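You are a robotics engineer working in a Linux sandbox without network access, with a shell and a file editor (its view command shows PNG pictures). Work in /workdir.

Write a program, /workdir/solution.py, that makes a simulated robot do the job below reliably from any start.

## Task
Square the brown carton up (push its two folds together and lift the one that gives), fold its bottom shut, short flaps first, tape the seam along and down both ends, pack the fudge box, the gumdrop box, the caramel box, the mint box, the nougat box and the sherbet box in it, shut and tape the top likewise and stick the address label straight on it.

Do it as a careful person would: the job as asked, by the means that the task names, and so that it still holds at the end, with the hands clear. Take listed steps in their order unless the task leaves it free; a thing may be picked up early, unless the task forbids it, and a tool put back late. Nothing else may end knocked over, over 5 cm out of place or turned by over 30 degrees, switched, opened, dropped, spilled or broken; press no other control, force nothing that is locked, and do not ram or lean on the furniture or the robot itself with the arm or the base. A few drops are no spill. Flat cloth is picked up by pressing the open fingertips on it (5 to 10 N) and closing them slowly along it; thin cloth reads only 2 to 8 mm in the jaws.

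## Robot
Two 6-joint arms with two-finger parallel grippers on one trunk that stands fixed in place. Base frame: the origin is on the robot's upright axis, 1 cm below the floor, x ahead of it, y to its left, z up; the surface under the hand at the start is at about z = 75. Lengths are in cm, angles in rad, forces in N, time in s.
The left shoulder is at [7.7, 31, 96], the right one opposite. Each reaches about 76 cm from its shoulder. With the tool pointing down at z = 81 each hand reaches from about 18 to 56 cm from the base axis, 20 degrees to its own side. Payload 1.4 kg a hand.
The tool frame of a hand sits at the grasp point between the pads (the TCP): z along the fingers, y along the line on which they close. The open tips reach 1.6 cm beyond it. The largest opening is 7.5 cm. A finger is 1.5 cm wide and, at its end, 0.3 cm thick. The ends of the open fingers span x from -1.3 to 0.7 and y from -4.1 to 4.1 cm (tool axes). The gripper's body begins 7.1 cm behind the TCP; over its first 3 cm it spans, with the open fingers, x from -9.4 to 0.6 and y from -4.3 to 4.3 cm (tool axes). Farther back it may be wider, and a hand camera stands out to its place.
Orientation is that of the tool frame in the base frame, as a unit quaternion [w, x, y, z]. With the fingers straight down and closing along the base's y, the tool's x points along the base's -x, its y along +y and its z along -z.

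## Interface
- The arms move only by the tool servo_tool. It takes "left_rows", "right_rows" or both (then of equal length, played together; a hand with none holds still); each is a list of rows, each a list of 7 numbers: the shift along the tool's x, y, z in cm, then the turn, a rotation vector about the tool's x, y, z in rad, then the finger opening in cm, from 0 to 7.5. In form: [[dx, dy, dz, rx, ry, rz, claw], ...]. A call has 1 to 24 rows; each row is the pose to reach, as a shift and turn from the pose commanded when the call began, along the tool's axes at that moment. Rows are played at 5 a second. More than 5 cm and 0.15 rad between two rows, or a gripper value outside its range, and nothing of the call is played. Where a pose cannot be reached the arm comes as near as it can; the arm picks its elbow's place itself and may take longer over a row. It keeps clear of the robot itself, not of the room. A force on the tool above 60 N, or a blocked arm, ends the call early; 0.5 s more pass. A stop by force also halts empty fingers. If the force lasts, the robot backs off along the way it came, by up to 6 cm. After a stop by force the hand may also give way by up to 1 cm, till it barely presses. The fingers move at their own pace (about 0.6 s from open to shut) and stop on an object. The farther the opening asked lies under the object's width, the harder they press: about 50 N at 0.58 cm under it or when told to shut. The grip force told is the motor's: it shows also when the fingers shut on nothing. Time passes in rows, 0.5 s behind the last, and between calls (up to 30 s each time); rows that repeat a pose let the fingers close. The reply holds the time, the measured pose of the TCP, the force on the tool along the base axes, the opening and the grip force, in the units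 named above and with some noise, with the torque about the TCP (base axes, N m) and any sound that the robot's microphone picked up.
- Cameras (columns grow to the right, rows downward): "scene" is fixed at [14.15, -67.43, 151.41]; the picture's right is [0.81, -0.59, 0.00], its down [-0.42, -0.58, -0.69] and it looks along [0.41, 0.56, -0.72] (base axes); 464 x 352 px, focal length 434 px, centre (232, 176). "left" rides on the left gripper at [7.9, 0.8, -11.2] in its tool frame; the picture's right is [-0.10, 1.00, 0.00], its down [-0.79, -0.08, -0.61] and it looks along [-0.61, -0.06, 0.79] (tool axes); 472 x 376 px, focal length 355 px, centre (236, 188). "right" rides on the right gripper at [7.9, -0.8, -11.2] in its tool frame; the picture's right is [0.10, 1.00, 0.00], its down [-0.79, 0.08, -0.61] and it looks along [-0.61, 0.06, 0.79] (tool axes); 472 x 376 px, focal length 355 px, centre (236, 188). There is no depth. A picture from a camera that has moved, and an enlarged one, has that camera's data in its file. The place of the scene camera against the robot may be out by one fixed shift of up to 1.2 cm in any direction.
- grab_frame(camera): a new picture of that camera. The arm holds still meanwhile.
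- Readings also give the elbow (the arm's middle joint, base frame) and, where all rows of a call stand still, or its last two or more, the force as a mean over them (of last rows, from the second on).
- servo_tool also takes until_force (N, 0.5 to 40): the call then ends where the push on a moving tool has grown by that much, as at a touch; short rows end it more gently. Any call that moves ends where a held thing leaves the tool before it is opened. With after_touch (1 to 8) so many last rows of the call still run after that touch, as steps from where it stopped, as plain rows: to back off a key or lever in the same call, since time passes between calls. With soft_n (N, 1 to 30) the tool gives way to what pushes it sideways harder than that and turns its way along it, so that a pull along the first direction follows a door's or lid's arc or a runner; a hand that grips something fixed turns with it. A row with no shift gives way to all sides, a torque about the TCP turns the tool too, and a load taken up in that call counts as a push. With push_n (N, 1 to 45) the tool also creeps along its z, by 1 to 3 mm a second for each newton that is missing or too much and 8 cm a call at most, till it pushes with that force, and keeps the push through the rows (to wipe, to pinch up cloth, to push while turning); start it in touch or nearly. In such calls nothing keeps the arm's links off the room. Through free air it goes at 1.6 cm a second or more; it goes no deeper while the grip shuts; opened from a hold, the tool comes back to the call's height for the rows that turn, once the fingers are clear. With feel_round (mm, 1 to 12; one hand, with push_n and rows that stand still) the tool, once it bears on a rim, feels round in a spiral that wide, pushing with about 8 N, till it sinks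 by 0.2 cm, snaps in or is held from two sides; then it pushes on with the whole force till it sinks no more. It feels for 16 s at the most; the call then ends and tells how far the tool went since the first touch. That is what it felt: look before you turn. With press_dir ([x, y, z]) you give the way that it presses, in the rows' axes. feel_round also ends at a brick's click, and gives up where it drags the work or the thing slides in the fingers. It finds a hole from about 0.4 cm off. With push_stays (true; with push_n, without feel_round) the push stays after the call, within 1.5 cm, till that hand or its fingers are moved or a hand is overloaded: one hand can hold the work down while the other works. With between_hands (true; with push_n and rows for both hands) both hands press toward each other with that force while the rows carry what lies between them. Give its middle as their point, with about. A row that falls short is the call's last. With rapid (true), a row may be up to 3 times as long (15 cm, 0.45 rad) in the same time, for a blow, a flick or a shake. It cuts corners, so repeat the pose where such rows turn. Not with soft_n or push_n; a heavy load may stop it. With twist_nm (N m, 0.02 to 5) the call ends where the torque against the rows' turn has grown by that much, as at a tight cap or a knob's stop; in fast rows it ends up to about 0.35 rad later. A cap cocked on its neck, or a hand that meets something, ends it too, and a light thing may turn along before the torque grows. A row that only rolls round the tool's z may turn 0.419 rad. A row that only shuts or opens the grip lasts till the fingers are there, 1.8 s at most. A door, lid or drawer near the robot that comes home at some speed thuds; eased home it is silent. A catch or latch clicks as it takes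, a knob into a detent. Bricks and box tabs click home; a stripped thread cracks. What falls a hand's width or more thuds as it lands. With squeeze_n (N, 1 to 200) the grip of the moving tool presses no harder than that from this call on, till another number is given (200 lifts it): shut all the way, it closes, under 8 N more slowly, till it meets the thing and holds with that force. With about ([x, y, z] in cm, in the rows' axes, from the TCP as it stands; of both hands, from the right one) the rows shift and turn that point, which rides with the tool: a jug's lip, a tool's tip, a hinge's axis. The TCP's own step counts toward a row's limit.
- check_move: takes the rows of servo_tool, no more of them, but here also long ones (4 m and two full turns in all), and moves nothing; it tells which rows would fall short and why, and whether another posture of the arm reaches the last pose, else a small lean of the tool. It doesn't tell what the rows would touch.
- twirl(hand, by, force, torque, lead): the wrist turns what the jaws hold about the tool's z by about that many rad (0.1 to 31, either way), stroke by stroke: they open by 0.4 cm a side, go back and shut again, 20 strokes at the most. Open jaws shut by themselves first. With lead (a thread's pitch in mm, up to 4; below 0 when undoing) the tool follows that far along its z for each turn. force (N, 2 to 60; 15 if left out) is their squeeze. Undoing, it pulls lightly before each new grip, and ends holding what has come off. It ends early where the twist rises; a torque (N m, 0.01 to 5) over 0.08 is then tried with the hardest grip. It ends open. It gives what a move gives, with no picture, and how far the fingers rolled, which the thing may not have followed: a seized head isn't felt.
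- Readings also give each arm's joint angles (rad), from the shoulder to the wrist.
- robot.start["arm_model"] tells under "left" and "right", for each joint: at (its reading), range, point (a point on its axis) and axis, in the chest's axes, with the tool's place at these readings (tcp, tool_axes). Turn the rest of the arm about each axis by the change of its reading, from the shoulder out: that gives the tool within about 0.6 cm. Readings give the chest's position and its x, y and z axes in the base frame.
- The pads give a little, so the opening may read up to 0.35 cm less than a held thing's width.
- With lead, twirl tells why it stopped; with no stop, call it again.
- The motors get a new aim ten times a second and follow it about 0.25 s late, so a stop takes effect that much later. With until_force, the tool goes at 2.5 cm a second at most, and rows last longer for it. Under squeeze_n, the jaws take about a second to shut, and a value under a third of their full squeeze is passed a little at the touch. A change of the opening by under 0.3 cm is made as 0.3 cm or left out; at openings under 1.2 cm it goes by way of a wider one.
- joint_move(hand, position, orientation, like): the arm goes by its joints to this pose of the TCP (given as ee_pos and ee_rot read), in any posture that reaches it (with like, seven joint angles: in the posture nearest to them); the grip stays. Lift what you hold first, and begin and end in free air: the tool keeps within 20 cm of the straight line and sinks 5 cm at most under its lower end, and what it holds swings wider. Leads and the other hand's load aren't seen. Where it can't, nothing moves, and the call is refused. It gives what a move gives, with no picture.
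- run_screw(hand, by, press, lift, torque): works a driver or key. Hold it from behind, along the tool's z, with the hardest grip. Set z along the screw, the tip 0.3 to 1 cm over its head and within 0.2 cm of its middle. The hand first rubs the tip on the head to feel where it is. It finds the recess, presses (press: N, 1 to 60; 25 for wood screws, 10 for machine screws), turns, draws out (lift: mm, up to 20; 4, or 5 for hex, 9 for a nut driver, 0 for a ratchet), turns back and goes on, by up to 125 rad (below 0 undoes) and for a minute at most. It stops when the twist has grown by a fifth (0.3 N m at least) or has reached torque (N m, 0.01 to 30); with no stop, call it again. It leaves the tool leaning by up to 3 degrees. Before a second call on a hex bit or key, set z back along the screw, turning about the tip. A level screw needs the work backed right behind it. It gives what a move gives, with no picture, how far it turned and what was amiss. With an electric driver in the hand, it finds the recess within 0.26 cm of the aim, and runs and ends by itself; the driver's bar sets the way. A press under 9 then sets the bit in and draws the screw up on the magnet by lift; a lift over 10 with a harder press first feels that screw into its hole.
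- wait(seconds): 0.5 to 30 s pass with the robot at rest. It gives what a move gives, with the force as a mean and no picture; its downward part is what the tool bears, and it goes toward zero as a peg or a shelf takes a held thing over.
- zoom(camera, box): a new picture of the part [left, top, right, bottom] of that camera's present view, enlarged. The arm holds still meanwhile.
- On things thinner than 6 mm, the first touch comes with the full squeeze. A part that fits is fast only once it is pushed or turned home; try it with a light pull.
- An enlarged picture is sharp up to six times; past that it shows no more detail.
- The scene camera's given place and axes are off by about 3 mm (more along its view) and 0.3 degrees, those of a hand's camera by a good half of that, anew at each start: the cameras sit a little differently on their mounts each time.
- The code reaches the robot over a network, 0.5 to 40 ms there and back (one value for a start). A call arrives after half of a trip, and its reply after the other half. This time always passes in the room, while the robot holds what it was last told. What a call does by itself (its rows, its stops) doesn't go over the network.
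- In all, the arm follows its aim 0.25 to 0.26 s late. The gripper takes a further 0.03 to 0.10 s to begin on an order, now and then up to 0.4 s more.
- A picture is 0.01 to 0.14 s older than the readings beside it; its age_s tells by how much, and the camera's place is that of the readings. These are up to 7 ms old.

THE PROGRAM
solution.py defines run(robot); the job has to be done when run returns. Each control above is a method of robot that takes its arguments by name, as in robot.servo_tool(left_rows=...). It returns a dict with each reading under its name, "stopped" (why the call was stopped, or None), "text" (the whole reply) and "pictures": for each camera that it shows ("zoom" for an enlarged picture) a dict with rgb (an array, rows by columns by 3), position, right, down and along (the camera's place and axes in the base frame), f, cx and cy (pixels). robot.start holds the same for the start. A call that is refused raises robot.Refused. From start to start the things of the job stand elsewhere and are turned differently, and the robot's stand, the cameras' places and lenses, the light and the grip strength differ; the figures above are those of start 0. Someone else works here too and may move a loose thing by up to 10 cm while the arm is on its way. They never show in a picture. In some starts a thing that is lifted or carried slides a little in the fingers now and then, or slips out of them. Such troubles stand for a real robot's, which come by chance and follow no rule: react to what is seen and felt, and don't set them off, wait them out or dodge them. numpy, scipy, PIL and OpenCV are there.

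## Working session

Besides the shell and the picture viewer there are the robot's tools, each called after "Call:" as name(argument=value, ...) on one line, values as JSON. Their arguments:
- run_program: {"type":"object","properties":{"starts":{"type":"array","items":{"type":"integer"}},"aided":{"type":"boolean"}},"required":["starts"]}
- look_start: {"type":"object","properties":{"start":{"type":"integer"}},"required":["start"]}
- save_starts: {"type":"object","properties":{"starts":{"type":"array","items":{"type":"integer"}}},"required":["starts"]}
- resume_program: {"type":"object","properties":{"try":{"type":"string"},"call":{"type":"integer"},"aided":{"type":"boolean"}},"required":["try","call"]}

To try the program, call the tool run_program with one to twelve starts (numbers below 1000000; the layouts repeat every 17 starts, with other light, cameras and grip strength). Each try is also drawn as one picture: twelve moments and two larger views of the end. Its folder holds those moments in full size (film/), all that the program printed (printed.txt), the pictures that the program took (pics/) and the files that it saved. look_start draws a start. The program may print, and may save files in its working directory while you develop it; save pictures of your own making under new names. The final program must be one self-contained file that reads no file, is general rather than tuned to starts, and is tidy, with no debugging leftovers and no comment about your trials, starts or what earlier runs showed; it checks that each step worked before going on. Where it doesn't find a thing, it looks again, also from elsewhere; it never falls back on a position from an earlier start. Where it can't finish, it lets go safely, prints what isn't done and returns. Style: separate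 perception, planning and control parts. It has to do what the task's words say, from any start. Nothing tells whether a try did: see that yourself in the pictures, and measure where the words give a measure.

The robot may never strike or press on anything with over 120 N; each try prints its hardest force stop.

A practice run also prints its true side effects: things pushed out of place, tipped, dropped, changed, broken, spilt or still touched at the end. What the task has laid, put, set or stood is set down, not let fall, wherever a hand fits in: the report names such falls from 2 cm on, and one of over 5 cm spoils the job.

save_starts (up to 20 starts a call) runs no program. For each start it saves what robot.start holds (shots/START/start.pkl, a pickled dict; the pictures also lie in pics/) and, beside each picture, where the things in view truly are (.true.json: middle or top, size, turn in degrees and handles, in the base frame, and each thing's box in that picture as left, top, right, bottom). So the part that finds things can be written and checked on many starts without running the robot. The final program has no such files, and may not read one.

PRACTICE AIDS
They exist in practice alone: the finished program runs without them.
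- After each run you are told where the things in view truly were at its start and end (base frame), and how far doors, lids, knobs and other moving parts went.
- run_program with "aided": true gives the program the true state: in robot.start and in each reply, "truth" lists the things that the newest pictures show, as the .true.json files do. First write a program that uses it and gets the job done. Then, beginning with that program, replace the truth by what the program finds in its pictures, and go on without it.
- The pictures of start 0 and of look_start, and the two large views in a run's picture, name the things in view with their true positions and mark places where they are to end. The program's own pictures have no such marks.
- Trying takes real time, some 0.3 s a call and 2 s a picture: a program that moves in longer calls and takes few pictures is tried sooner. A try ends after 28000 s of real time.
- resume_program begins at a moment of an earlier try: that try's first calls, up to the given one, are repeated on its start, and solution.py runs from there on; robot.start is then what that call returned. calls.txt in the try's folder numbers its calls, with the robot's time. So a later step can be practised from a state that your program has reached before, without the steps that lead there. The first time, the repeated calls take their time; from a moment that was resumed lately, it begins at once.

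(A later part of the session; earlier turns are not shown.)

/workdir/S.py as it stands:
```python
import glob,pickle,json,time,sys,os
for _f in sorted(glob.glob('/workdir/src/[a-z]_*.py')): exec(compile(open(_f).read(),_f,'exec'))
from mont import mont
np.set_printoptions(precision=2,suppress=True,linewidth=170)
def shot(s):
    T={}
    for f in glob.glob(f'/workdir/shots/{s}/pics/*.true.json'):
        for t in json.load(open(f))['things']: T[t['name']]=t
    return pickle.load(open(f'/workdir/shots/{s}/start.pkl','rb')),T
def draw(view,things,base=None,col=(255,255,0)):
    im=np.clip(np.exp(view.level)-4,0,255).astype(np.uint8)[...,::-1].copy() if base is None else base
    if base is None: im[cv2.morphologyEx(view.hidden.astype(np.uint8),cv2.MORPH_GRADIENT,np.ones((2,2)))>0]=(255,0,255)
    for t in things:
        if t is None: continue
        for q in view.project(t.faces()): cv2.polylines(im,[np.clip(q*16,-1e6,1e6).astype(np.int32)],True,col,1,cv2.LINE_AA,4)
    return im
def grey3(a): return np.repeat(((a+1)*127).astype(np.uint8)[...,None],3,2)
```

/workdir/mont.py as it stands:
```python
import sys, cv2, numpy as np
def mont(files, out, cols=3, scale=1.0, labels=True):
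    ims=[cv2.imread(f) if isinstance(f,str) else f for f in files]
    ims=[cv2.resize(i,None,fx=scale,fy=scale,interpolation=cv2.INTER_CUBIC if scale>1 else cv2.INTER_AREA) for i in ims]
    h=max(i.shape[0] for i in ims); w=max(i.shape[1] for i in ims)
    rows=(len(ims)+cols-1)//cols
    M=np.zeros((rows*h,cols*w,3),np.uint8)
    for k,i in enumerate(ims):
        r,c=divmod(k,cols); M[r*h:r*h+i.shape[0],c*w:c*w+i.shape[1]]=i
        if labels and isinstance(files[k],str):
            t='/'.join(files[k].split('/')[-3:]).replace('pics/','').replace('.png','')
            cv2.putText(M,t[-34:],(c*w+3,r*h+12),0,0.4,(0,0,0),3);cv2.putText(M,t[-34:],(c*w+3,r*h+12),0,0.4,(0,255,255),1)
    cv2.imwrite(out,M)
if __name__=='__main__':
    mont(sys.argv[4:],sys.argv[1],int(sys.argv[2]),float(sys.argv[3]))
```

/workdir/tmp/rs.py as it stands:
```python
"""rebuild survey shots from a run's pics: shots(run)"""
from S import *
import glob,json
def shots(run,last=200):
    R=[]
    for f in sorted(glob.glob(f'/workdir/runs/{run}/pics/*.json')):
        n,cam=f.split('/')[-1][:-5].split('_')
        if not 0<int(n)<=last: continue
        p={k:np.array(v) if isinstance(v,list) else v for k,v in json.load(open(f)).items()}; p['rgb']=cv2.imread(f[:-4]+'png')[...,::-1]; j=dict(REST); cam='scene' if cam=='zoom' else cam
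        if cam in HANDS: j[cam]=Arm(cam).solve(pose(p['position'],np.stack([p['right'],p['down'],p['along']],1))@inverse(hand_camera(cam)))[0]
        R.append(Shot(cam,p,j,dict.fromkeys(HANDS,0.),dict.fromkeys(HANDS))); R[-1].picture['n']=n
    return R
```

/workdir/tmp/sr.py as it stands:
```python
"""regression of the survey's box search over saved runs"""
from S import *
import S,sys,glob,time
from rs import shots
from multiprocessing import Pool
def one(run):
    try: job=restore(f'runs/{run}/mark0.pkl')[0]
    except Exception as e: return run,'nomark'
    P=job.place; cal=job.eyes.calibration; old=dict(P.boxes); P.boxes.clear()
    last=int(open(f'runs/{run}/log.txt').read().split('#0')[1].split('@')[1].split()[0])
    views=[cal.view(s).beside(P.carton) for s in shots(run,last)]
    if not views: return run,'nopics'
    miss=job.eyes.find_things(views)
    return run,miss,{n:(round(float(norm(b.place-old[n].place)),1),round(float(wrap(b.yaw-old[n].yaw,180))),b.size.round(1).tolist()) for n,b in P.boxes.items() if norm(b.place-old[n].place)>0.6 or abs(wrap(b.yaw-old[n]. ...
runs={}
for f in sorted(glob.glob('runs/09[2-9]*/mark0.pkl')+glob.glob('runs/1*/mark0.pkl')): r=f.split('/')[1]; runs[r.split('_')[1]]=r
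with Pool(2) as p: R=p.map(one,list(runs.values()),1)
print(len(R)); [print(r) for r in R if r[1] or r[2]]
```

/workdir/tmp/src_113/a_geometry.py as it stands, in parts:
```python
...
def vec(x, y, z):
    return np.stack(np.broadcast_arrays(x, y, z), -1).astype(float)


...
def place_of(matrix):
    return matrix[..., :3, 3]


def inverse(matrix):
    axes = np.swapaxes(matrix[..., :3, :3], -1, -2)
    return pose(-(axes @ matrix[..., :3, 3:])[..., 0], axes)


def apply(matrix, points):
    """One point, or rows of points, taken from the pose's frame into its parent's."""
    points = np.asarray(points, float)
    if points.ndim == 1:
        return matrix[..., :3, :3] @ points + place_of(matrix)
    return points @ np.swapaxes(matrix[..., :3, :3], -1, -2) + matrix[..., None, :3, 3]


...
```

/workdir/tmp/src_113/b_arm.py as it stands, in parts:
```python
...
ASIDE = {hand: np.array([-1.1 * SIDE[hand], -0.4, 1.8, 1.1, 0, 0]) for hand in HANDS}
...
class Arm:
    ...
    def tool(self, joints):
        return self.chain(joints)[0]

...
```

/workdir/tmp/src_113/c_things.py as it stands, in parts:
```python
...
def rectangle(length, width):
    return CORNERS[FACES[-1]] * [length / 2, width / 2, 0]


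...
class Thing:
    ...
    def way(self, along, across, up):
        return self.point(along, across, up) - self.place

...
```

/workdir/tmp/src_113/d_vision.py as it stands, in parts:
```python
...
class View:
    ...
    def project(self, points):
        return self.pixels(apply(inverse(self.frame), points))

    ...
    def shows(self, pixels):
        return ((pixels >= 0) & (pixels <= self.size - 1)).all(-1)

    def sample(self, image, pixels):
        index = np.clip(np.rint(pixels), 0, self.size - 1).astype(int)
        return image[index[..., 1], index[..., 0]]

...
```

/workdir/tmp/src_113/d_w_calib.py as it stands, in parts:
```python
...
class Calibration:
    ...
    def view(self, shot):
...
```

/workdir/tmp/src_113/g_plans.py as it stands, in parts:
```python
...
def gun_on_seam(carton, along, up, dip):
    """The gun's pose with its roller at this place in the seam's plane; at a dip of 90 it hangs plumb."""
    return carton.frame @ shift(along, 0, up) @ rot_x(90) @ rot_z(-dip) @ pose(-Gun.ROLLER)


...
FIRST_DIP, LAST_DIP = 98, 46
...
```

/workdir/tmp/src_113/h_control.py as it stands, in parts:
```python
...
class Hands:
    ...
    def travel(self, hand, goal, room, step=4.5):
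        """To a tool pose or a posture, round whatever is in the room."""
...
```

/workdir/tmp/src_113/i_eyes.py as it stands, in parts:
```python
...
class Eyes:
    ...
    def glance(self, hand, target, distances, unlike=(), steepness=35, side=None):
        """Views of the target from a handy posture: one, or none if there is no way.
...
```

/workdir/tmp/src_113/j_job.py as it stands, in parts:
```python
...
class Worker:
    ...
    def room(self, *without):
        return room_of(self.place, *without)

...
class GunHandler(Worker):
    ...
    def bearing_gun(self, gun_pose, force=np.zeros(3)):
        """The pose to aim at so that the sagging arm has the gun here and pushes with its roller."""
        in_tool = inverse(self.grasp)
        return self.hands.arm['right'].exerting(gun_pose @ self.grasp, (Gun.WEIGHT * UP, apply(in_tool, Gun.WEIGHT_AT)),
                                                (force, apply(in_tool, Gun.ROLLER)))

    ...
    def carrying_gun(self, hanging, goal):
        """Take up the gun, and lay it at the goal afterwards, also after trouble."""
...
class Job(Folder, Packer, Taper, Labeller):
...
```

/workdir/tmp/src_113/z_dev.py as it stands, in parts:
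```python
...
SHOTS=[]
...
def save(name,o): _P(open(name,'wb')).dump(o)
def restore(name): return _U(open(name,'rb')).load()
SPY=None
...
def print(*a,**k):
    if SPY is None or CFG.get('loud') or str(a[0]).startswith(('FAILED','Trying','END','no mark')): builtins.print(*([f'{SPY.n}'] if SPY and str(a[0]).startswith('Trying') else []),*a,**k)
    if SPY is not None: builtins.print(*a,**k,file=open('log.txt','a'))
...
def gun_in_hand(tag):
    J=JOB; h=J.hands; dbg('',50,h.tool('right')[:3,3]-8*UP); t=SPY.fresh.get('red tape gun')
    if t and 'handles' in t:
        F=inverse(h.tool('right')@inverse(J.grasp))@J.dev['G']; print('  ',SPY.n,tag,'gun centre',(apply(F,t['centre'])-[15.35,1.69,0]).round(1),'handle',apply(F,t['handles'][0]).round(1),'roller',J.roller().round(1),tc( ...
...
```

```bash
cd /workdir && export PYTHONPATH=$PYTHONPATH:.:tmp OMP_NUM_THREADS=1 OPENBLAS_NUM_THREADS=1 && (python tmp/sr.py > tmp/sr.out 2>&1 &) ; ./show Labeller plan_labelling plan_rubbing peeling righted find_laid_label
```

```text
# j_job.py
class Labeller(Worker):
    """Sticks the label on the carton's top. Its glue takes only where it is pressed."""
    RUB = 7

    def take_label(self, pick):
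        hands, label = self.hands, self.place.label
        hands.grip(right=4)
        hands.travel('right', pose(label.way(-4.5, 0, 0)) @ pick, self.room())
        if not self.eyes.still_there(self.eyes.close_up(place_of(label.face), 30), label, lambda view: like_paper(view, label)):
            raise Trouble('the label has been moved')
        for pinch in pose(label.way([0, -0.4, -0.8], 0, 0)) @ pick:
            hands.move(right=pinch, step=1)
            hands.pinch('right')
            hands.wait(0.5)
            if hands.opening('right') < 0.2:
                return hands.move(right=peeling(label, pinch, [2, 4, 6, 9.5]), step=0.6)
            hands.grip(right=4)
        raise Trouble('the fingers catch on the label feeder')

    def lay_label(self, goal, put):
        """Unroll it from its far end, again if it is seen to lie askew; gives it as it lies, and the pinch."""
        hands, heights = self.hands, [8.5, 6.2, 5, 4, 3, 2, 1]
        self.give_way('left', [put])
        hands.travel('right', peeling(goal, put, heights[0] + 2), self.room().plus(self.place.carton.blocks(), spare=5), step=3)
        for tries_left in (2, 1, 0):
            hands.move(right=peeling(goal, put, heights), step=0.6)
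            label = goal
            with contextlib.suppress(Trouble):
                label = self.eyes.look_at_laid_label(replace(goal, bent=18))
            if label.is_near(goal, 1, 2.5) or not tries_left:
                return replace(label, bent=0), put
            hands.move(right=peeling(goal, put, heights[::-1]), step=0.6)
            put = righted(hands.arm['right'], put, label, goal)

    def stick_label(self):
        hands = self.hands
        self.eyes.look_at_carton()
        self.eyes.look_at_label()
        goal, pick, put, pin = plan_labelling(hands.arm, self.place)
        self.take_label(pick)
        label, pinch = self.lay_label(goal, put)
        self.hold_down('left', fingertip_at(label.point(LABEL_PIN, 0, label.height), pin), 8, 0, 4)
        hands.gap['right'], hands.pinching['right'] = 1.4, False
        tools = [blend(pinch, pose(place_of(pinch), put[:3, :3]), part) for part in (0, 0, 0, 0.6, 1, 1)]
        hands.move(right=pose(label.way([0, 0, 0, -2, -4, -4], 0, [1.3, 1.5, 1.5, 1.8, 2.5, 5])) @ tools, step=0.5)
        self.lift_off('left', 4)
        self.clear_hands()
        return self.eyes.look_at_laid_label(label)

    def rub_label_on(self, label):
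        """Stroke it with a fingertip, away from where it already sticks and from its middle line outward."""
        hands = self.hands
        hand, tool, steady = plan_rubbing(hands.arm, self.place, label, self.RUB)
        self.clear_hands()
        self.hold_down(OTHER[hand], steady, 10, 0, 4)
        hands.grip(**{hand: 0})
        hands.travel(hand, fingertip_at(label.point(LABEL_PIN, 0, label.height + 4), tool), self.room())
        for across in (0, 1.5, -1.5, 3, -3):
            tools = fingertip_at(label.point([5, 5, 5, -6, -6], [0, 0, across, across, across], label.height), tool)
            above = shift(z=1.8) @ tools
            hands.move(**{hand: [above[0], *hands.pressing(hand, tools, -self.RUB * UP), above[-1]]}, step=0.9)
        hands.draw_back(hand, 4, UP)
        self.lift_off(OTHER[hand], 4)

    def label(self):
        label = self.persist(self.stick_label)
        on_carton = inverse(self.place.carton.frame) @ label.frame
        self.persist(lambda: self.rub_label_on(label))
        carton = self.eyes.look_at_carton()
        label = self.eyes.look_at_laid_label(label.moved_to(carton.frame @ on_carton))
        if abs(wrap(label.yaw - carton.yaw, 180)) > 6:
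            raise Trouble('the label is askew')
# g_plans.py
def plan_labelling(arms, place):
    """The label as it is to lie beside the seam, the right hand's pinch at the feeder and there, and the left one's pin."""
    label, carton = place.label, place.carton
    tilt, slant, flip, turn, half = grid([20, 25, 30, 35], np.arange(-60, 61, 7.5), [0, 180], [0, 180], [-1, 1])
    x, y, _ = carton.point(0, half * 0.24 * carton.width, 0).T
    goals = Label(x, y, place.table, carton.yaw + turn, height=carton.top)
    picks, puts = label_pinch(label.face, tilt, slant, flip), label_pinch(goals.face, tilt, slant, flip)
    paths = [np.stack([pose(lying.way(along, 0, up)) @ pinch for along, up in ((-4.5, 0), (0, 0), (2, 8), (-4, 5))], 1)
             for lying, pinch in ((label, picks), (goals, shift(z=0.8) @ puts))]
    rooms = room_of(place, label).plus(label.blocks()[:1]), room_of(place)
    comfort = np.minimum(*(rate_paths(arms['right'], path, room, 0) for path, room in zip(paths, rooms)))
    merit = np.minimum(comfort, 0.15) - 0.006 * tilt - 0.002 * np.abs(slant)
    for spare, best in itertools.product((4, 2, 0), np.argsort(-merit)[:np.isfinite(merit).sum()]):
        middles, radii = arms['right'].swept(paths[1][best, [0, 1, 3]], 2)
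        room = replace(room_of(place), balls=(middles, radii + spare * np.minimum(radii / 2, 1)))
        with contextlib.suppress(NoWay):
            pin = plan_hold(arms['left'], apply(goals.face[best], LABEL_PIN * X), room, 8, 4)
            return goals.moved_to(goals.frame[best]), picks[best], puts[best], pin
    raise NoWay('there is no way to bring the label onto the carton')
# g_plans.py
def plan_rubbing(arms, place, label, force):
    """The hand whose fingertip can glide over the label, its attitude, and the pose in which the other one steadies the carton."""
    carton, room = place.carton, room_of(place)
    hand = 'left' if apply(inverse(carton.frame), label.place)[1] > 0 else 'right'
    corners = label.face @ pose(rectangle(label.LENGTH + 1, label.WIDTH - 1))
    strokes = plan_touch(arms[hand], corners, room, -force * UP, tip_glide)
    corner = carton.point(-0.44 * SIDE[hand] * carton.length, 0.3 * SIDE[hand] * carton.width, carton.top)
    return hand, strokes[0], plan_hold(arms[OTHER[hand]], corner, replace(room, balls=arms[hand].swept(strokes)), 10, 4)
# g_plans.py
def peeling(label, pinch, heights):
    """The pinch at these heights over a label, whose far end stays in place until it hangs free."""
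    ahead = LABEL_FREE - np.sqrt(LABEL_FREE ** 2 - np.minimum(heights, 0.65 * LABEL_FREE) ** 2)
    return pose(label.way(ahead, 0, heights)) @ pinch
# g_plans.py
def righted(arm, pinch, label, goal):
    """The pinch that lays the label at its goal, or as nearly as the arm can."""
    pinches = np.array([blend(pinch, goal.frame @ inverse(label.frame) @ pinch, part) for part in np.linspace(1, 0, 6)])
    return pinches[np.minimum(arm.solve(peeling(goal, pinches[:, None], [1, 8]))[1].min(1), 0).argmax()]
# e_find.py
def find_laid_label(expected, views):
    return fit_seed(expected, dict(x=1.2, y=1.2, yaw=6, bent=0.1 + expected.bent / 3), views,
                    lambda view: like_paper(view, expected))[0]
```

```bash
cd /workdir && export PYTHONPATH=$PYTHONPATH:.:tmp OMP_NUM_THREADS=1 OPENBLAS_NUM_THREADS=1 && cat > tmp/xg.py <<'E'
_steps=Job.steps
def _hang(self):
    hands=self.hands; self.trim=np.zeros(3); out=[]
    spot=self.top_spot
    with self.carrying_gun(True,self.gun_rest):
        for spot,up in ((self.spot,6),(self.top_spot,6)):
            hands.travel('right', self.bearing_gun(gun_on_seam(spot, spot.end+6, spot.top+up, FIRST_DIP)), self.room(), step=3)
            F=hands.tool('right')@inverse(self.grasp)
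            del SHOTS[:]
            v=self.eyes.glance('left',apply(F,[20,0,0]),(28,42),(),-5,spot.way(-1,0,0.1))
            gun_in_hand('x')
            out.append(dict(shots=list(SHOTS),F=F,truth=SPY.fresh,G=self.dev['G'],cal=self.eyes.calibration))
        save('hang.pkl',out)
        hands.travel('left', ASIDE['left'], self.room())
Job.steps=lambda s:_steps(s)[:2]+[('hang',lambda:_hang(s))]
E
echo '{"until":2}' > dev.json; ./build tmp/xg.py
```

```text
(no output)
```

Call:
run_program(starts=[140,130,126,144], aided=true)

```text
start 140: the program ran to its end; ended at 221 s after 116 calls; force stops 0; side effects: none; picture: runs/114_start140/film.png
truly, at the start (base frame, cm): brown carton middle [40.3, -9.7, 74.9], turned -92.0 degrees; fudge box middle [31.1, 8.1, 76.5], turned 19.0 degrees; brown carton inside top [35.8, -9.5, 83.5], turned -92.0 degrees; gumdrop box middle [43.0, 9.1, 76.1], turned -100.0 degrees; caramel box middle [63.5, -10.9, 76.4], turned -90.0 degrees; mint box middle [44.9, 27.9, 75.8], turned -153.0 degrees; nougat box middle [60.0, 2.7, 76.1], turned 16.0 degrees; sherbet box middle [55.2, 23.7, 76.3], turned 161.0 degrees; address label middle [56.9, -45.9, 82.2], turned -92.0 degrees; brown carton back bottom flap middle [30.2, -26.3, 75.8], turned to 0.0 degrees (shut 90.0, open 0.0); brown carton back wall middle [39.6, -26.7, 75.8], turned to 178.0 degrees (shut 90.0, open 0.0); brown carton front bottom flap middle [30.9, -9.3, 74.9], turned to 0.0 degrees (shut 90.0, open 0.0); brown carton left bottom flap middle [31.4, -5.8, 75.6], turned to 0.0 degrees (shut 90.0, open 0.0); brown carton back top flap middle [49.0, -27.0, 75.8], turned to 0.0 degrees (shut 90.0, open 0.0); brown carton left wall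 middle [40.4, -6.2, 75.6], turned to 2.0 degrees (shut 90.0, open 0.0); brown carton front top flap middle [49.6, -10.0, 74.9], turned to 0.0 degrees (shut 90.0, open 0.0)
truly, at the end (base frame, cm): fudge box middle [31.1, 8.1, 76.5], turned 19.0 degrees; brown carton inside top [35.8, -9.5, 83.5], turned -92.0 degrees; gumdrop box middle [43.0, 9.1, 76.1], turned -100.0 degrees; caramel box middle [63.5, -10.9, 76.4], turned -90.0 degrees; mint box middle [44.9, 27.9, 75.8], turned -153.0 degrees; nougat box middle [60.0, 2.7, 76.1], turned 16.0 degrees; sherbet box middle [55.2, 23.7, 76.3], turned 161.0 degrees; address label middle [56.9, -45.9, 82.2], turned -92.0 degrees; red tape gun middle [36.1, -60.3, 77.6], turned 25.0 degrees; label feeder middle [59.5, -46.0, 78.4], turned -92.0 degrees; brown carton back bottom flap middle [30.2, -26.3, 75.8], turned to 0.0 degrees (shut 90.0, open 0.0); brown carton back wall middle [39.6, -26.7, 75.8], turned to 178.0 degrees (shut 90.0, open 0.0); brown carton back top flap middle [49.0, -27.0, 75.8], turned to 0.0 degrees (shut 90.0, open 0.0)
truly, parts that move: brown carton back bottom flap turns from 90 (shut) to 0 (open) degrees: 0 at the start, 0 to 0 on the way, 0 at the end; brown carton back wall turns from 90 (shut) to 0 (open) degrees: 178 at the start, 178 to 178 on the way, 178 at the end; brown carton front bottom flap turns from 90 (shut) to 0 (open) degrees: 0 at the start, 0 to 0 on the way, 0 at the end; brown carton left bottom flap turns from 90 (shut) to 0 (open) degrees: 0 at the start, 0 to 0 on the way, 0 at the end; brown carton back top flap turns from 90 (shut) to 0 (open) degrees: 0 at the start, 0 to 0 on the way, 0 at the end; brown carton left wall turns from 90 (shut) to 0 (open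) degrees: 2 at the start, 2 to 2 on the way, 2 at the end; brown carton front top flap turns from 90 (shut) to 0 (open) degrees: 0 at the start, 0 to 0 on the way, 0 at the end; brown carton left top flap turns from 90 (shut) to 0 (open) degrees: 0 at the start, 0 to 0 on the way, 0 at the end

start 130: the program ran to its end; ended at 217 s after 114 calls; force stops 0; side effects: none; picture: runs/114_start130/film.png
truly, at the start (base frame, cm): brown carton middle [30.4, -11.6, 74.4], turned -94.0 degrees; fudge box middle [28.5, 24.2, 75.8], turned 90.0 degrees; brown carton inside top [25.9, -11.3, 83.1], turned -94.0 degrees; gumdrop box middle [47.1, 22.3, 75.6], turned -13.0 degrees; caramel box middle [51.7, -19.5, 75.7], turned 85.0 degrees; mint box middle [56.7, 6.0, 75.3], turned -159.0 degrees; nougat box middle [55.8, 17.9, 75.6], turned 116.0 degrees; sherbet box middle [56.7, -3.8, 75.6], turned -142.0 degrees; address label middle [45.9, -48.3, 81.7], turned -94.0 degrees; brown carton left wall middle [30.6, -8.1, 75.1], turned to 2.0 degrees (shut 90.0, open 0.0); brown carton back wall middle [29.2, -28.6, 75.4], turned to 178.0 degrees (shut 90.0, open 0.0); brown carton front bottom flap middle [21.0, -11.0, 74.4], turned to 0.0 degrees (shut 90.0, open 0.0); brown carton left bottom flap middle [21.6, -7.5, 75.1], turned to 0.0 degrees (shut 90.0, open 0.0); brown carton front top flap middle [39.7, -12.3, 74.4], turned to 0.0 degrees (shut 90.0, open 0.0); brown carton left top flap middle [39.6, -8.7, 75.1], turned to 0.0 degrees (shut 90.0, open 0.0); brown carton back bottom flap middle [19.9, -27.9, 75.4], turned to 0.0 degrees (shut 90.0, open 0.0)
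truly, at the end (base frame, cm): fudge box middle [28.5, 24.2, 75.8], turned 90.0 degrees; brown carton inside top [25.9, -11.3, 83.1], turned -94.0 degrees; gumdrop box middle [47.1, 22.3, 75.6], turned -13.0 degrees; caramel box middle [51.7, -19.5, 75.7], turned 85.0 degrees; mint box middle [56.7, 6.0, 75.3], turned -159.0 degrees; nougat box middle [55.8, 17.9, 75.6], turned 116.0 degrees; sherbet box middle [56.7, -3.8, 75.6], turned -142.0 degrees; address label middle [45.9, -48.3, 81.7], turned -94.0 degrees; red tape gun middle [29.1, -66.0, 77.1], turned 6.0 degrees; label feeder middle [48.5, -48.4, 78.0], turned -94.0 degrees; brown carton back wall middle [29.2, -28.6, 75.4], turned to 178.0 degrees (shut 90.0, open 0.0); brown carton back bottom flap middle [19.9, -27.9, 75.4], turned to 0.0 degrees (shut 90.0, open 0.0); brown carton back top flap middle [38.6, -29.2, 75.4], turned to 0.0 degrees (shut 90.0, open 0.0)
truly, parts that move: brown carton left wall turns from 90 (shut) to 0 (open) degrees: 2 at the start, 2 to 2 on the way, 2 at the end; brown carton back wall turns from 90 (shut) to 0 (open) degrees: 178 at the start, 178 to 178 on the way, 178 at the end; brown carton front bottom flap turns from 90 (shut) to 0 (open) degrees: 0 at the start, 0 to 0 on the way, 0 at the end; brown carton left bottom flap turns from 90 (shut) to 0 (open) degrees: 0 at the start, 0 to 0 on the way, 0 at the end; brown carton front top flap turns from 90 (shut) to 0 (open) degrees: 0 at the start, 0 to 0 on the way, 0 at the end; brown carton left top flap turns from 90 (shut) to 0 (open) degrees: 0 at the start, 0 to 0 on the way, 0 at the end; brown carton back bottom flap turns from 90 (shut) to 0 (open) degrees: 0 at the start, 0 to 0 on the way, 0 at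 the end; brown carton right bottom flap turns from 90 (shut) to 0 (open) degrees: -0 at the start, -0 to -0 on the way, -0 at the end

start 126: the program ran to its end; ended at 210 s after 112 calls; force stops 0; side effects: none; picture: runs/114_start126/film.png
truly, at the start (base frame, cm): brown carton middle [28.9, -15.3, 74.8], turned -89.0 degrees; fudge box middle [22.8, 5.4, 76.4], turned -159.0 degrees; brown carton inside top [24.5, -15.4, 83.5], turned -89.0 degrees; caramel box middle [33.2, 12.0, 76.3], turned 81.0 degrees; mint box middle [51.0, -12.5, 75.8], turned 180.0 degrees; nougat box middle [58.4, 13.0, 76.1], turned 2.0 degrees; sherbet box middle [39.7, 26.7, 76.2], turned 22.0 degrees; address label middle [49.4, -45.4, 82.2], turned -94.0 degrees; brown carton left wall middle [28.9, -11.8, 75.5], turned to 2.0 degrees (shut 90.0, open 0.0); brown carton back wall middle [29.2, -32.3, 75.8], turned to 178.0 degrees (shut 90.0, open 0.0); brown carton left bottom flap middle [19.9, -12.0, 75.5], turned to 0.0 degrees (shut 90.0, open 0.0); brown carton back top flap middle [38.6, -32.2, 75.8], turned to 0.0 degrees (shut 90.0, open 0.0); brown carton left top flap middle [37.9, -11.7, 75.5], turned to 0.0 degrees (shut 90.0, open 0.0); brown carton right wall middle [29.3, -35.9, 75.1], turned to 2.0 degrees (shut 90.0, open 0.0); brown carton back bottom flap middle [19.8, -32.5, 75.8], turned to 0.0 degrees (shut 90.0, open 0.0); brown carton front top flap middle [38.3, -15.2, 74.8], turned to 0.0 degrees (shut 90.0, open 0.0)
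truly, at the end (base frame, cm): fudge box middle [22.8, 5.4, 76.4], turned -159.0 degrees; brown carton inside top [24.5, -15.4, 83.5], turned -89.0 degrees; gumdrop box middle [23.9, 26.9, 76.1], turned 160.0 degrees; caramel box middle [33.2, 12.0, 76.3], turned 81.0 degrees; mint box middle [51.0, -12.5, 75.8], turned 180.0 degrees; nougat box middle [58.4, 13.0, 76.1], turned 2.0 degrees; sherbet box middle [39.7, 26.7, 76.2], turned 22.0 degrees; address label middle [49.4, -45.4, 82.2], turned -94.0 degrees; red tape gun middle [34.0, -65.4, 77.5], turned 18.0 degrees; label feeder middle [52.0, -45.6, 78.4], turned -94.0 degrees; brown carton right bottom flap middle [20.3, -36.0, 75.1], turned to -0.0 degrees (shut 90.0, open 0.0); brown carton back wall middle [29.2, -32.3, 75.8], turned to 178.0 degrees (shut 90.0, open 0.0); brown carton back bottom flap middle [19.8, -32.5, 75.8], turned to 0.0 degrees (shut 90.0, open 0.0); brown carton back top flap middle [38.6, -32.2, 75.8], turned to 0.0 degrees (shut 90.0, open 0.0)
truly, parts that move: brown carton left wall turns from 90 (shut) to 0 (open) degrees: 2 at the start, 2 to 2 on the way, 2 at the end; brown carton back wall turns from 90 (shut) to 0 (open) degrees: 178 at the start, 178 to 178 on the way, 178 at the end; brown carton left bottom flap turns from 90 (shut) to 0 (open) degrees: 0 at the start, 0 to 0 on the way, 0 at the end; brown carton back top flap turns from 90 (shut) to 0 (open) degrees: 0 at the start, 0 to 0 on the way, 0 at the end; brown carton left top flap turns from 90 (shut) to 0 (open) degrees: 0 at the start, 0 to 0 on the way, 0 at the end; brown carton right wall turns from 90 (shut) to 0 (open) degrees: 2 at the start, 2 to 2 on the way, 2 at the end; brown carton back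 bottom flap turns from 90 (shut) to 0 (open) degrees: 0 at the start, 0 to 0 on the way, 0 at the end; brown carton front top flap turns from 90 (shut) to 0 (open) degrees: 0 at the start, 0 to 0 on the way, 0 at the end

start 144: the program ran to its end; ended at 212 s after 111 calls; force stops 0; side effects: none; picture: runs/114_start144/film.png
truly, at the start (base frame, cm): brown carton middle [37.6, -18.5, 75.0], turned -105.0 degrees; fudge box middle [23.4, 3.3, 76.7], turned 134.0 degrees; brown carton inside top [33.3, -17.4, 83.7], turned -105.0 degrees; gumdrop box middle [29.7, 22.9, 76.4], turned -74.0 degrees; caramel box middle [46.5, 6.9, 76.6], turned 166.0 degrees; mint box middle [59.2, -0.8, 76.0], turned 99.0 degrees; nougat box middle [60.5, -10.2, 76.4], turned -6.0 degrees; sherbet box middle [32.9, 12.5, 76.5], turned 89.0 degrees; address label middle [58.2, -50.6, 82.4], turned -132.0 degrees; brown carton left bottom flap middle [29.8, -12.8, 75.7], turned to 0.0 degrees (shut 90.0, open 0.0); brown carton front bottom flap middle [28.5, -16.1, 75.0], turned to 0.0 degrees (shut 90.0, open 0.0); brown carton left wall middle [38.5, -15.1, 75.7], turned to 2.0 degrees (shut 90.0, open 0.0); brown carton back bottom flap middle [24.1, -32.5, 76.0], turned to 0.0 degrees (shut 90.0, open 0.0); brown carton back wall middle [33.1, -34.9, 76.0], turned to 178.0 degrees (shut 90.0, open 0.0); brown carton right bottom flap middle [23.5, -36.0, 75.3], turned to -0.0 degrees (shut 90.0, open 0.0); brown carton left top flap middle [47.2, -17.5, 75.7], turned to 0.0 degrees (shut 90.0, open 0.0)
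truly, at the end (base frame, cm): brown carton inside top [33.3, -17.4, 83.7], turned -105.0 degrees; gumdrop box middle [29.7, 22.9, 76.4], turned -74.0 degrees; caramel box middle [46.5, 6.9, 76.6], turned 166.0 degrees; mint box middle [59.2, -0.8, 76.0], turned 99.0 degrees; nougat box middle [60.5, -10.2, 76.4], turned -6.0 degrees; sherbet box middle [32.9, 12.5, 76.5], turned 89.0 degrees; address label middle [58.2, -50.6, 82.4], turned -132.0 degrees; red tape gun middle [30.2, -62.6, 77.7], turned 12.0 degrees; brown carton right top flap middle [40.9, -40.7, 75.3], turned to -0.0 degrees (shut 90.0, open 0.0); brown carton back wall middle [33.1, -34.9, 76.0], turned to 178.0 degrees (shut 90.0, open 0.0); brown carton back top flap middle [42.2, -37.4, 76.0], turned to 0.0 degrees (shut 90.0, open 0.0); brown carton back bottom flap middle [24.1, -32.5, 76.0], turned to 0.0 degrees (shut 90.0, open 0.0); label feeder middle [60.2, -52.3, 78.6], turned -132.0 degrees
truly, parts that move: brown carton left bottom flap turns from 90 (shut) to 0 (open) degrees: 0 at the start, 0 to 0 on the way, 0 at the end; brown carton front bottom flap turns from 90 (shut) to 0 (open) degrees: 0 at the start, 0 to 0 on the way, 0 at the end; brown carton left wall turns from 90 (shut) to 0 (open) degrees: 2 at the start, 2 to 2 on the way, 2 at the end; brown carton back bottom flap turns from 90 (shut) to 0 (open) degrees: 0 at the start, 0 to 0 on the way, 0 at the end; brown carton back wall turns from 90 (shut) to 0 (open) degrees: 178 at the start, 178 to 178 on the way, 178 at the end; brown carton right bottom flap turns from 90 (shut) to 0 (open) degrees: -0 at the start, -0 to -0 on the way, -0 at the end; brown carton left top flap turns from 90 (shut) to 0 (open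) degrees: 0 at the start, 0 to 0 on the way, 0 at the end; brown carton front top flap turns from 90 (shut) to 0 (open) degrees: 0 at the start, 0 to 0 on the way, 0 at the end
```

```bash
cd /workdir && export PYTHONPATH=$PYTHONPATH:.:tmp OMP_NUM_THREADS=1 OPENBLAS_NUM_THREADS=1 && echo '{}' > dev.json; grep -h "gun centre" runs/114_*/log.txt | cut -c1-80; cat > tmp/hg.py <<'E'
from S import *
import glob
fs=[]
for d in sorted(glob.glob('runs/114_*')):
    for i,o in enumerate(restore(d+'/hang.pkl')):
        for s in o['shots']:
            if s.camera=='left':
                f=f'tmp/hg_{d[-3:]}_{i}.png'; cv2.imwrite(f,s.picture['rgb'][...,::-1]); fs.append(f)
                v=o['cal'].view(s); print(d,i,apply(inverse(o['F']),place_of(v.frame)).round(0))
from mont import mont
mont(fs,'tmp/m.png',4,0.9)
E
python tmp/hg.py
```

```text
   102 x gun centre [0.8 0.6 0.2] handle [ 6.7  0.7 -0. ] roller [-5.3 27.4  7. 
   106 x gun centre [0.7 0.4 0. ] handle [ 6.7  0.5 -0.3] roller [-0.1 27.4 -2.6
   104 x gun centre [ 0.1 -1.1 -0.5] handle [ 6.1 -1.1 -0.6] roller [-2.9 24.4  
   108 x gun centre [-0.2 -1.2 -0.7] handle [ 5.8 -1.2 -0.7] roller [ 8.4 27.9 -
   106 x gun centre [ 0.7  0.3 -0.3] handle [6.7 0.4 0.2] roller [ 0.1 16.4  5.9
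   110 x gun centre [ 0.8  0.3 -0.2] handle [6.8 0.4 0.2] roller [-0.1 16.9 -2.8
   101 x gun centre [0.5 0.6 0.3] handle [6.4 0.9 0.2] roller [-13.8  17.8   5.3
   105 x gun centre [0.6 0.5 0.4] handle [6.5 0.8 0.3] roller [-14.4  19.2  -3.1
runs/114_start126 0 [ 21. -33.  -0.]
runs/114_start126 1 [ 20. -41.   0.]
runs/114_start130 0 [ 21. -41.  -1.]
runs/114_start130 1 [ 22. -38.  -1.]
runs/114_start140 0 [ 21. -33.   0.]
runs/114_start140 1 [ 22. -33.  -0.]
runs/114_start144 0 [ 21. -32.  -0.]
runs/114_start144 1 [ 22. -32.  -1.]
```

View /workdir/tmp/m.png

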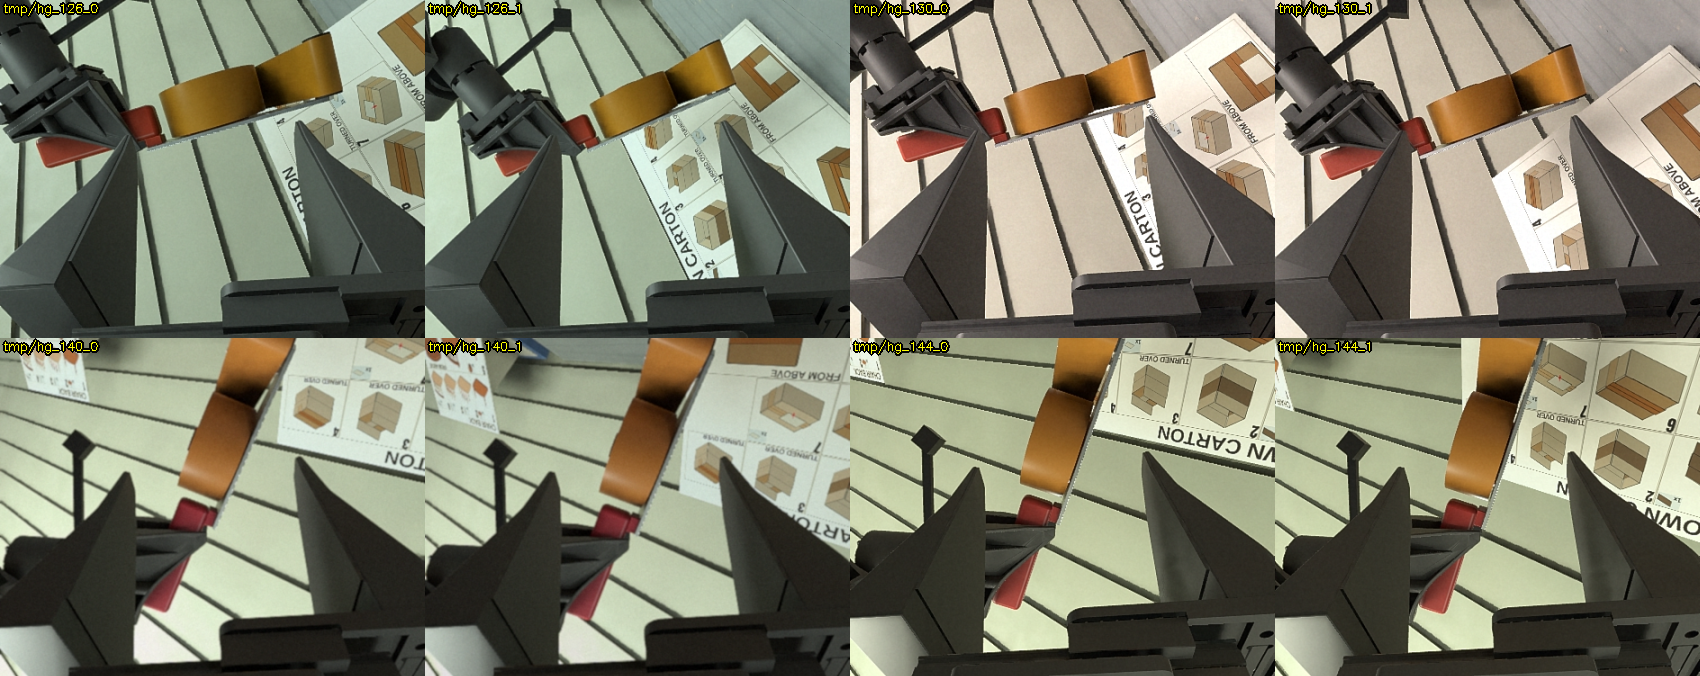

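```bash
cd /workdir && export PYTHONPATH=$PYTHONPATH:.:tmp OMP_NUM_THREADS=1 OPENBLAS_NUM_THREADS=1 && ./show like_hue sight_carton fit_seed Calibration.view 2>/dev/null | head -90; grep -n "def view" -A22 src/d_w_calib.py; grep -n "^RED\|^CARTON_TINT\|^GLARE" src/*.py; cat > tmp/hg.py <<'E'
from S import *
import glob
fs=[]
for d in sorted(glob.glob('runs/114_*')):
    for i,o in enumerate(restore(d+'/hang.pkl')):
        for s in o['shots']:
            if s.camera=='left':
                v=o['cal'].view(s); v.frame=inverse(o['F'])@v.frame
                z,x=np.meshgrid(np.arange(-8,8,.05),np.arange(10,36,.05))
                px=v.project(vec(x,-3.3,z)); im=v.sample(s.picture['rgb'],px)*v.shows(px)[...,None]
                im=np.ascontiguousarray(im[...,::-1]); im[v.sample(v.hidden,px)]//=2
                cv2.rectangle(im,(int(5.6*20),int(14*20)),(int(10.4*20),int(20.7*20)),(255,0,0),1)
                f=f'tmp/hg_{d[-3:]}_{i}.png'; cv2.imwrite(f,im); fs.append(f)
                print(d,i,v.sample(v.tint,v.project(vec([18,21,26,28],-3.3,0))).round(2).tolist(),v.brown,v.grey)
from mont import mont
mont(fs,'tmp/m.png',8,0.7)
E
python tmp/hg.py
```

```text
# e_find.py
def like_hue(view, hue, least=0.3, tolerance=22):
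    """From 0 to 1. Before the carton an orange has to be deep, as its brown is a pale orange."""
    off = np.abs(wrap(np.degrees(np.arctan2(view.tint[..., 1], view.tint[..., 0])) - hue))
    near_brown = view.may_be_carton & (like_tint(view, view.brown, 0.11, deepest=1.6) > 0)
    return ramp(off, tolerance + 7, tolerance - 7) * ramp(norm(view.tint), 0.4 * least, 1.6 * least) * ~near_brown
# e_find.py
def sight_carton(view, flat=False):
    """Dark pixels, as in the carton's inside or on the robot, have no tint to go by, and a deep brown may be tape.

    A dazzled camera shows the true brown only in the shade, and raised flaps as white as the table.
    """
    likeness = np.maximum(like_tint(view, view.brown, 0.13), np.minimum(like_tint(view, view.brown, 0.3, 1.5, 4), 0))
    if view.table_light > GLARE and not flat:
        likeness = np.maximum.reduce([likeness, like_tint(view, CARTON_TINT, 0.13), (view.light > GLARE) - 1])
    return Sighting(view, likeness * ramp(view.light, 3.6, 4.1))
# e_find.py
def fit_seed(seed, spread, views, likeness):
    """Fit a roughly found thing; gives it and its score, or None if the pictures do not bear it out."""
    sightings = [Sighting(view, likeness(view)) for view in best_views(seed, views)]
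    if not sightings:
        return None, 0
    thing, score = search(seed, spread, sightings)
    thing = refine(thing, {name: 3 if name == 'yaw' else sigma / 3 for name, sigma in spread.items()}, sightings)
    if np.median([agreement(thing, sighting)[0] for sighting in sightings]) < 0.7:
        return None, 0
    return thing, score
40:    def view(self, shot):
41-        view = View(shot.picture, self.camera(shot))
42-        unlearnt = np.median(view.tint, (0, 1)), view.brown, view.table_light
43-        view.grey, view.brown, view.table_light = self.colours.get(shot.camera, unlearnt)
44-        view.tint -= view.grey
45-        coarse = view.lattice(4)
46-        mask = beyond_outline(apply(inverse(view.frame), PEDESTAL.faces()), view.rays(coarse.reshape(-1, 2))) < 0.015
47-        mask = cv2.resize(mask.reshape(coarse.shape[:2]).astype(np.uint8), view.size.tolist())
48-        if shot.camera in HANDS:
49-            mask[int(0.8 * view.size[1]):] = 1
50-            for side in (-1, 1):
51-                finger = (FINGER_OUTLINE + [0, shot.gaps[shot.camera] / 2, 0]) * [1, side, 1]
52-                pixels = view.pixels(apply(inverse(hand_camera(shot.camera)), finger))
53-                cv2.fillConvexPoly(mask, cv2.convexHull(pixels.astype(np.int32)), 1)
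54-            mask = cv2.dilate(mask, np.ones((11, 11)))
55-        view.hidden = mask > 0
56-        for hand in HANDS:
57-            middles, radii = self.arm(hand).balls(shot.joints[hand], shot.gaps[hand], shot.loads[hand])
58-            count = len(radii) - (len(HAND_BALLS) + 2 * len(FINGER_BALLS)) * (hand == shot.camera)
59-            casing = self.arm(hand).casing(shot.joints[hand])
60-            view.hide(np.vstack([casing, middles[:count]]), np.r_[[4.3] * len(casing), radii[:count]] + 1.2)
61-        return view
62-
src/c_things.py:168:RED = -7
src/d_vision.py:5:CARTON_TINT = np.array([0.20, -0.33])
src/d_vision.py:6:GLARE = 5.49            # the level of an overexposed pixel
runs/114_start126 0 [[0.3700000047683716, -0.8999999761581421], [0.44999998807907104, -1.2100000381469727], [0.47999998927116394, -1.600000023841858], [0.4300000071525574, -1.3700000047683716]] [ 0.19 -0.39] [-0.12 -0.05]
runs/114_start126 1 [[0.3799999952316284, -0.9100000262260437], [0.44999998807907104, -1.2200000286102295], [0.4699999988079071, -1.8799999952316284], [0.41999998688697815, -1.4299999475479126]] [ 0.19 -0.39] [-0.12 -0.05]
runs/114_start130 0 [[0.3799999952316284, -0.8299999833106995], [0.46000000834465027, -0.9599999785423279], [0.4099999964237213, -1.0399999618530273], [0.36000001430511475, -0.9800000190734863]] [ 0.18 -0.26] [ 0.05 -0.03]
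runs/114_start130 1 [[0.3799999952316284, -0.8500000238418579], [0.4300000071525574, -0.9300000071525574], [0.41999998688697815, -1.0800000429153442], [0.3799999952316284, -1.0299999713897705]] [ 0.18 -0.26] [ 0.05 -0.03]
runs/114_start140 0 [[0.4300000071525574, -0.5], [0.5099999904632568, -0.6299999952316284], [0.5400000214576721, -0.8399999737739563], [0.47999998927116394, -0.6899999976158142]] [ 0.2  -0.27] [-0.06 -0.08]
runs/114_start140 1 [[0.4399999976158142, -0.5099999904632568], [0.5400000214576721, -0.6000000238418579], [0.5199999809265137, -0.7699999809265137], [0.4699999988079071, -0.6800000071525574]] [ 0.2  -0.27] [-0.06 -0.08]
runs/114_start144 0 [[0.36000001430511475, -0.6800000071525574], [0.4399999976158142, -0.7699999809265137], [0.4300000071525574, -0.9399999976158142], [0.4000000059604645, -0.8700000047683716]] [ 0.18 -0.38] [-0.01 -0.09]
runs/114_start144 1 [[0.3700000047683716, -0.6399999856948853], [0.46000000834465027, -0.7699999809265137], [0.4300000071525574, -0.9100000262260437], [0.4000000059604645, -0.8700000047683716]] [ 0.18 -0.38] [-0.01 -0.09]
```

View /workdir/tmp/m.png

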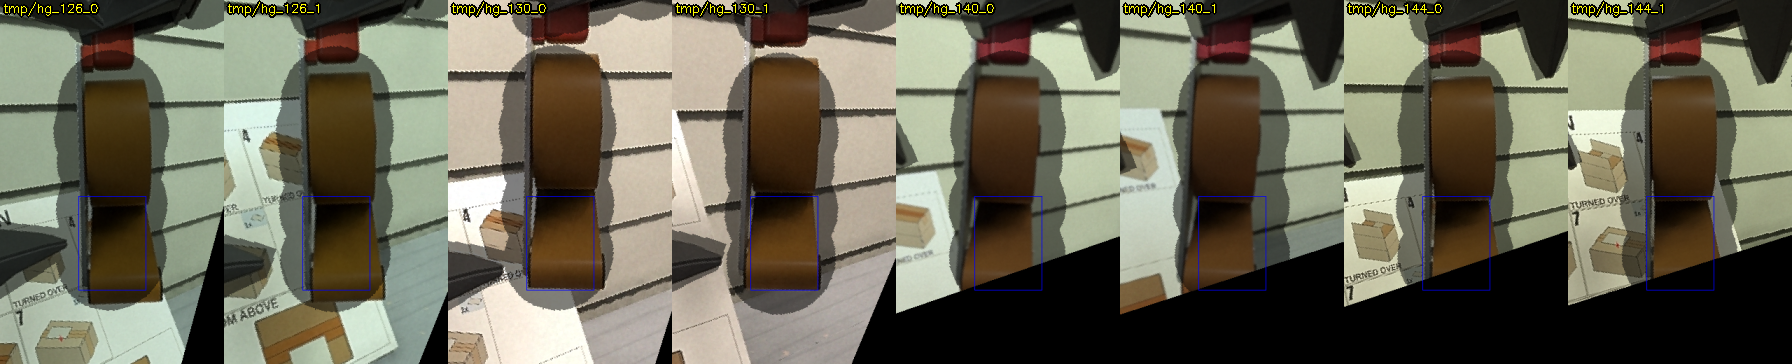

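```bash
cd /workdir && export PYTHONPATH=$PYTHONPATH:.:tmp OMP_NUM_THREADS=1 OPENBLAS_NUM_THREADS=1 && ./show Room plan_touch plan_route rate_work_spots; cat tmp/dry_more.py; cat tmp/sr.out | tail -8
```

```text
# f_planning.py
class Room:
    """What an arm has to keep clear of. Only the fingers may touch what is `grasped`."""
    table: float
    blocks: tuple = ()
    grasped: tuple = ()
    balls: tuple = ()

    def plus(self, blocks=(), grasped=(), spare=0.):
        grown = tuple(Block(block.frame, block.half + spare) for block in blocks)
        return replace(self, blocks=self.blocks + grown, grasped=self.grasped + tuple(grasped))

    def clearances(self, middles, radii):
        """For each ball."""
        distance = np.minimum.reduce([middles[..., 2] - self.table, PEDESTAL.distance(middles) - 1.8, TRUNK.distance(middles)])
        for block in self.blocks:
            distance = np.minimum(distance, block.distance(middles))
        unfingered = np.s_[..., :-2 * len(FINGER_BALLS)]
        for block in self.grasped:
            distance[unfingered] = np.minimum(distance, block.distance(middles))[unfingered]
        return np.minimum(distance - radii, (self.apart(middles, radii) - 2.5) / 2 if self.balls else np.inf)

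    def apart(self, middles, radii):
        """For each ball, how far it is from the other arm."""
        return (cdist(middles.reshape(-1, 3), self.balls[0]) - self.balls[1]).min(-1).reshape(middles.shape[:-1]) - radii
# f_planning.py
def plan_touch(arm, frames, rooms, force, quality=tip_grip, least=0.):
    """Poses in which a shut fingertip rides with the frames and can exert the force at their origin.

    The force is given in the frames' axes; the touch has at least the given quality.
    """
    worth = quality(ATTITUDES, force)
    paths = np.array(frames) @ fingertip_at(np.zeros(3), ATTITUDES[worth > least])[:, None]
    comfort = rate_paths(arm, paths, rooms, 0, 4)
    alive = np.isfinite(comfort)
    aims = arm.straining(paths[alive], (frames[0][:3, :3] @ force, FINGERTIP))
    strain = joint_margin(aims).min(1) + 0.05
    if isinstance(rooms, Room) and rooms.balls:
        strain = np.minimum(strain, 0.1 * rooms.apart(*arm.balls(aims[:, 0], 0)).min(1) - 0.1)
    comfort[alive] = np.where(strain > 0, np.minimum(comfort[alive], strain), -np.inf)
    return paths[best_of(comfort + (np.minimum(worth, 0.1) + 0.1 * worth)[worth > least], 'put a fingertip there')]
# f_planning.py
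def plan_route(arm, start, goal, room, gap, load):
    """Joint postures from start to goal that keep 3 cm clear, less only near ends that are closer."""
    ends = np.array([start, goal])
    end_places = place_of(arm.tool(ends))
    end_clearances = room.clearances(*arm.balls(ends, gap, load))

    def slack(corners):
        parts = (1 - np.cos(np.linspace(0, np.pi, 22)))[:, None] / 2
        joints = corners[:, :-1, None] + parts * np.diff(corners, axis=1)[:, :, None]
        tool, (shoulder, _, _, root, _) = arm.chain(joints)
        away = norm(place_of(tool)[..., None, :] - end_places)
        wanted = np.minimum(3, (end_clearances - 0.3 + 0.2 * away[..., None]).min(-2))
        wanted = np.minimum(wanted, 1 + 0.2 * away.min(-1, keepdims=True))
        ahead = ((root - shoulder) * unit(shoulder - place_of(arm.base))).sum(-1) - 6
        return np.minimum((room.clearances(*arm.balls(joints, gap, load)) - wanted).min(-1), ahead).min((1, 2))

    dice = np.random.default_rng(0)
    best = np.linspace(start, goal, 4)
    best_slack = slack(best[None])[0]
    for attempt, spread in enumerate(np.linspace(0.15, 1, 24)):
        if best_slack >= 0:
            break
        if attempt % 3 == 2:
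            middles = best[1:3] + dice.normal(0, 0.1, (40, 2, 6))
        else:
            parts = dice.uniform([[0], [0.6]], [[0.4], [1]], (40, 2, 1))
            lift = dice.uniform(0, 1.5 * spread, (40, 1, 1)) * [0, -0.6, -0.4, 0.3, 0, 0]
            middles = start + parts * (goal - start) + lift + dice.normal(0, 0.4 * spread, (40, 2, 6))
        middles = np.clip(middles, JOINT_RANGE[0] + [0.5, 0.6, 0.5, 0.1, 0.1, 0.1], JOINT_RANGE[1] - [0.5, *[0.1] * 5])
        corners = np.concatenate([np.tile(start, (40, 1, 1)), middles, np.tile(goal, (40, 1, 1))], 1)
        slacks = slack(corners)
        index = np.argmax(100 * np.minimum(slacks, 0) - norm(np.diff(corners, axis=1)).sum(1))
        if slacks[index] > best_slack:
            best, best_slack = corners[index], slacks[index]
    if best_slack < -1:
        raise Trouble('no clear route for the arm')
    return np.vstack([np.linspace(first, second, int(np.abs(second - first).max() / 0.01) + 2)
                      for first, second in zip(best, best[1:])])
# g_plans.py
def rate_work_spots(arms, place, upright):
    """Where the carton stands on the table and the gun can go along all of its seam, and the merit of each spot.

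    The seam points just past the left shoulder, so that the left arm can reach along the gun's far side.
    """
    shoulder = place_of(arms['left'].base)
    x, y, past = grid(np.arange(40, 53, 1), np.arange(-20, 15, 1.5), [1, 3, 5, 8])
    yaw = bearing([x - shoulder[0], y - shoulder[1]]) + past
    spots = Carton(x, y, place.table, yaw, place.carton.scale, corner=90, L=-16 * upright, lying=False, other_end_shut=upright)
    wall, grasp = spots.end + Gun.ROLLER_RADIUS, HANGING_GRASP
    stations = ((wall + 4, -TAB, FIRST_DIP), (wall + 2, 3, FIRST_DIP), (0, 3, 75), (-wall, 3, LAST_DIP), (-wall, 1 - TAB, LAST_DIP + 1))
    paths = np.stack([gun_on_seam(spots, along, spots.top + up, dip) @ grasp for along, up, dip in stations], 1)
    room = room_of(place, place.carton, place.gun, *place.boxes.values())
    ground = spots.patch((-12.5, 12.5), (-9, 9))
    return spots, (rate_paths(arms['right'], paths, room, 2.2, 0, gun_load(grasp)) - 0.02 * np.abs(past - 5)
                   + 0.06 * np.minimum(place.inside_edges(ground).min(1), 1.5)
                   + 0.04 * np.minimum(distance_to([place.label, place.board], ground).min(1), 8))
_ro=Taper.roller
def _roller(s):
    r=_ro(s)
    if r[0]>10: r[0]=13.5 if len(s.dev.setdefault('n',[]))%9<5 else 10
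    return r
def _roller(s):
    r=_ro(s); fr=sys._getframe(1)
    if fr.f_code.co_name=='tape_first_half': r[0]=11 if 'edge' in fr.f_locals else 13.5
    return r
Taper.roller=_roller
def _cb(s):
    if not s.glance('left',np.mean([b.place for b in s.place.boxes.values()],0),(38,55),steepness=55): OUT.append('noview boxes')
Eyes.check_boxes=_cb
_hd=Worker.hold_down; _lo=Worker.lift_off
def _hold(s,h,t,*a): s.dev['held'+h]=t; _hd(s,h,t,*a)
def _lift(s,h,height):
    t=s.dev.pop('held'+h,None)
    if t is not None: s.hands.move(**{h:t})
    _lo(s,h,height)
Worker.hold_down=_hold; Worker.lift_off=_lift
_ft=Hands.fingertip
def _tip(s,h):
    fr=sys._getframe(1); L={**sys._getframe(2).f_locals,**fr.f_locals}
    return L['targets'][h] if 'targets' in L else _ft(s,h)
Hands.fingertip=_tip
def _gg(s,h,w): s.grip(**{h:w}); return True
Hands.grip_gently=_gg
Eyes.gun_slide=lambda *a:0
```

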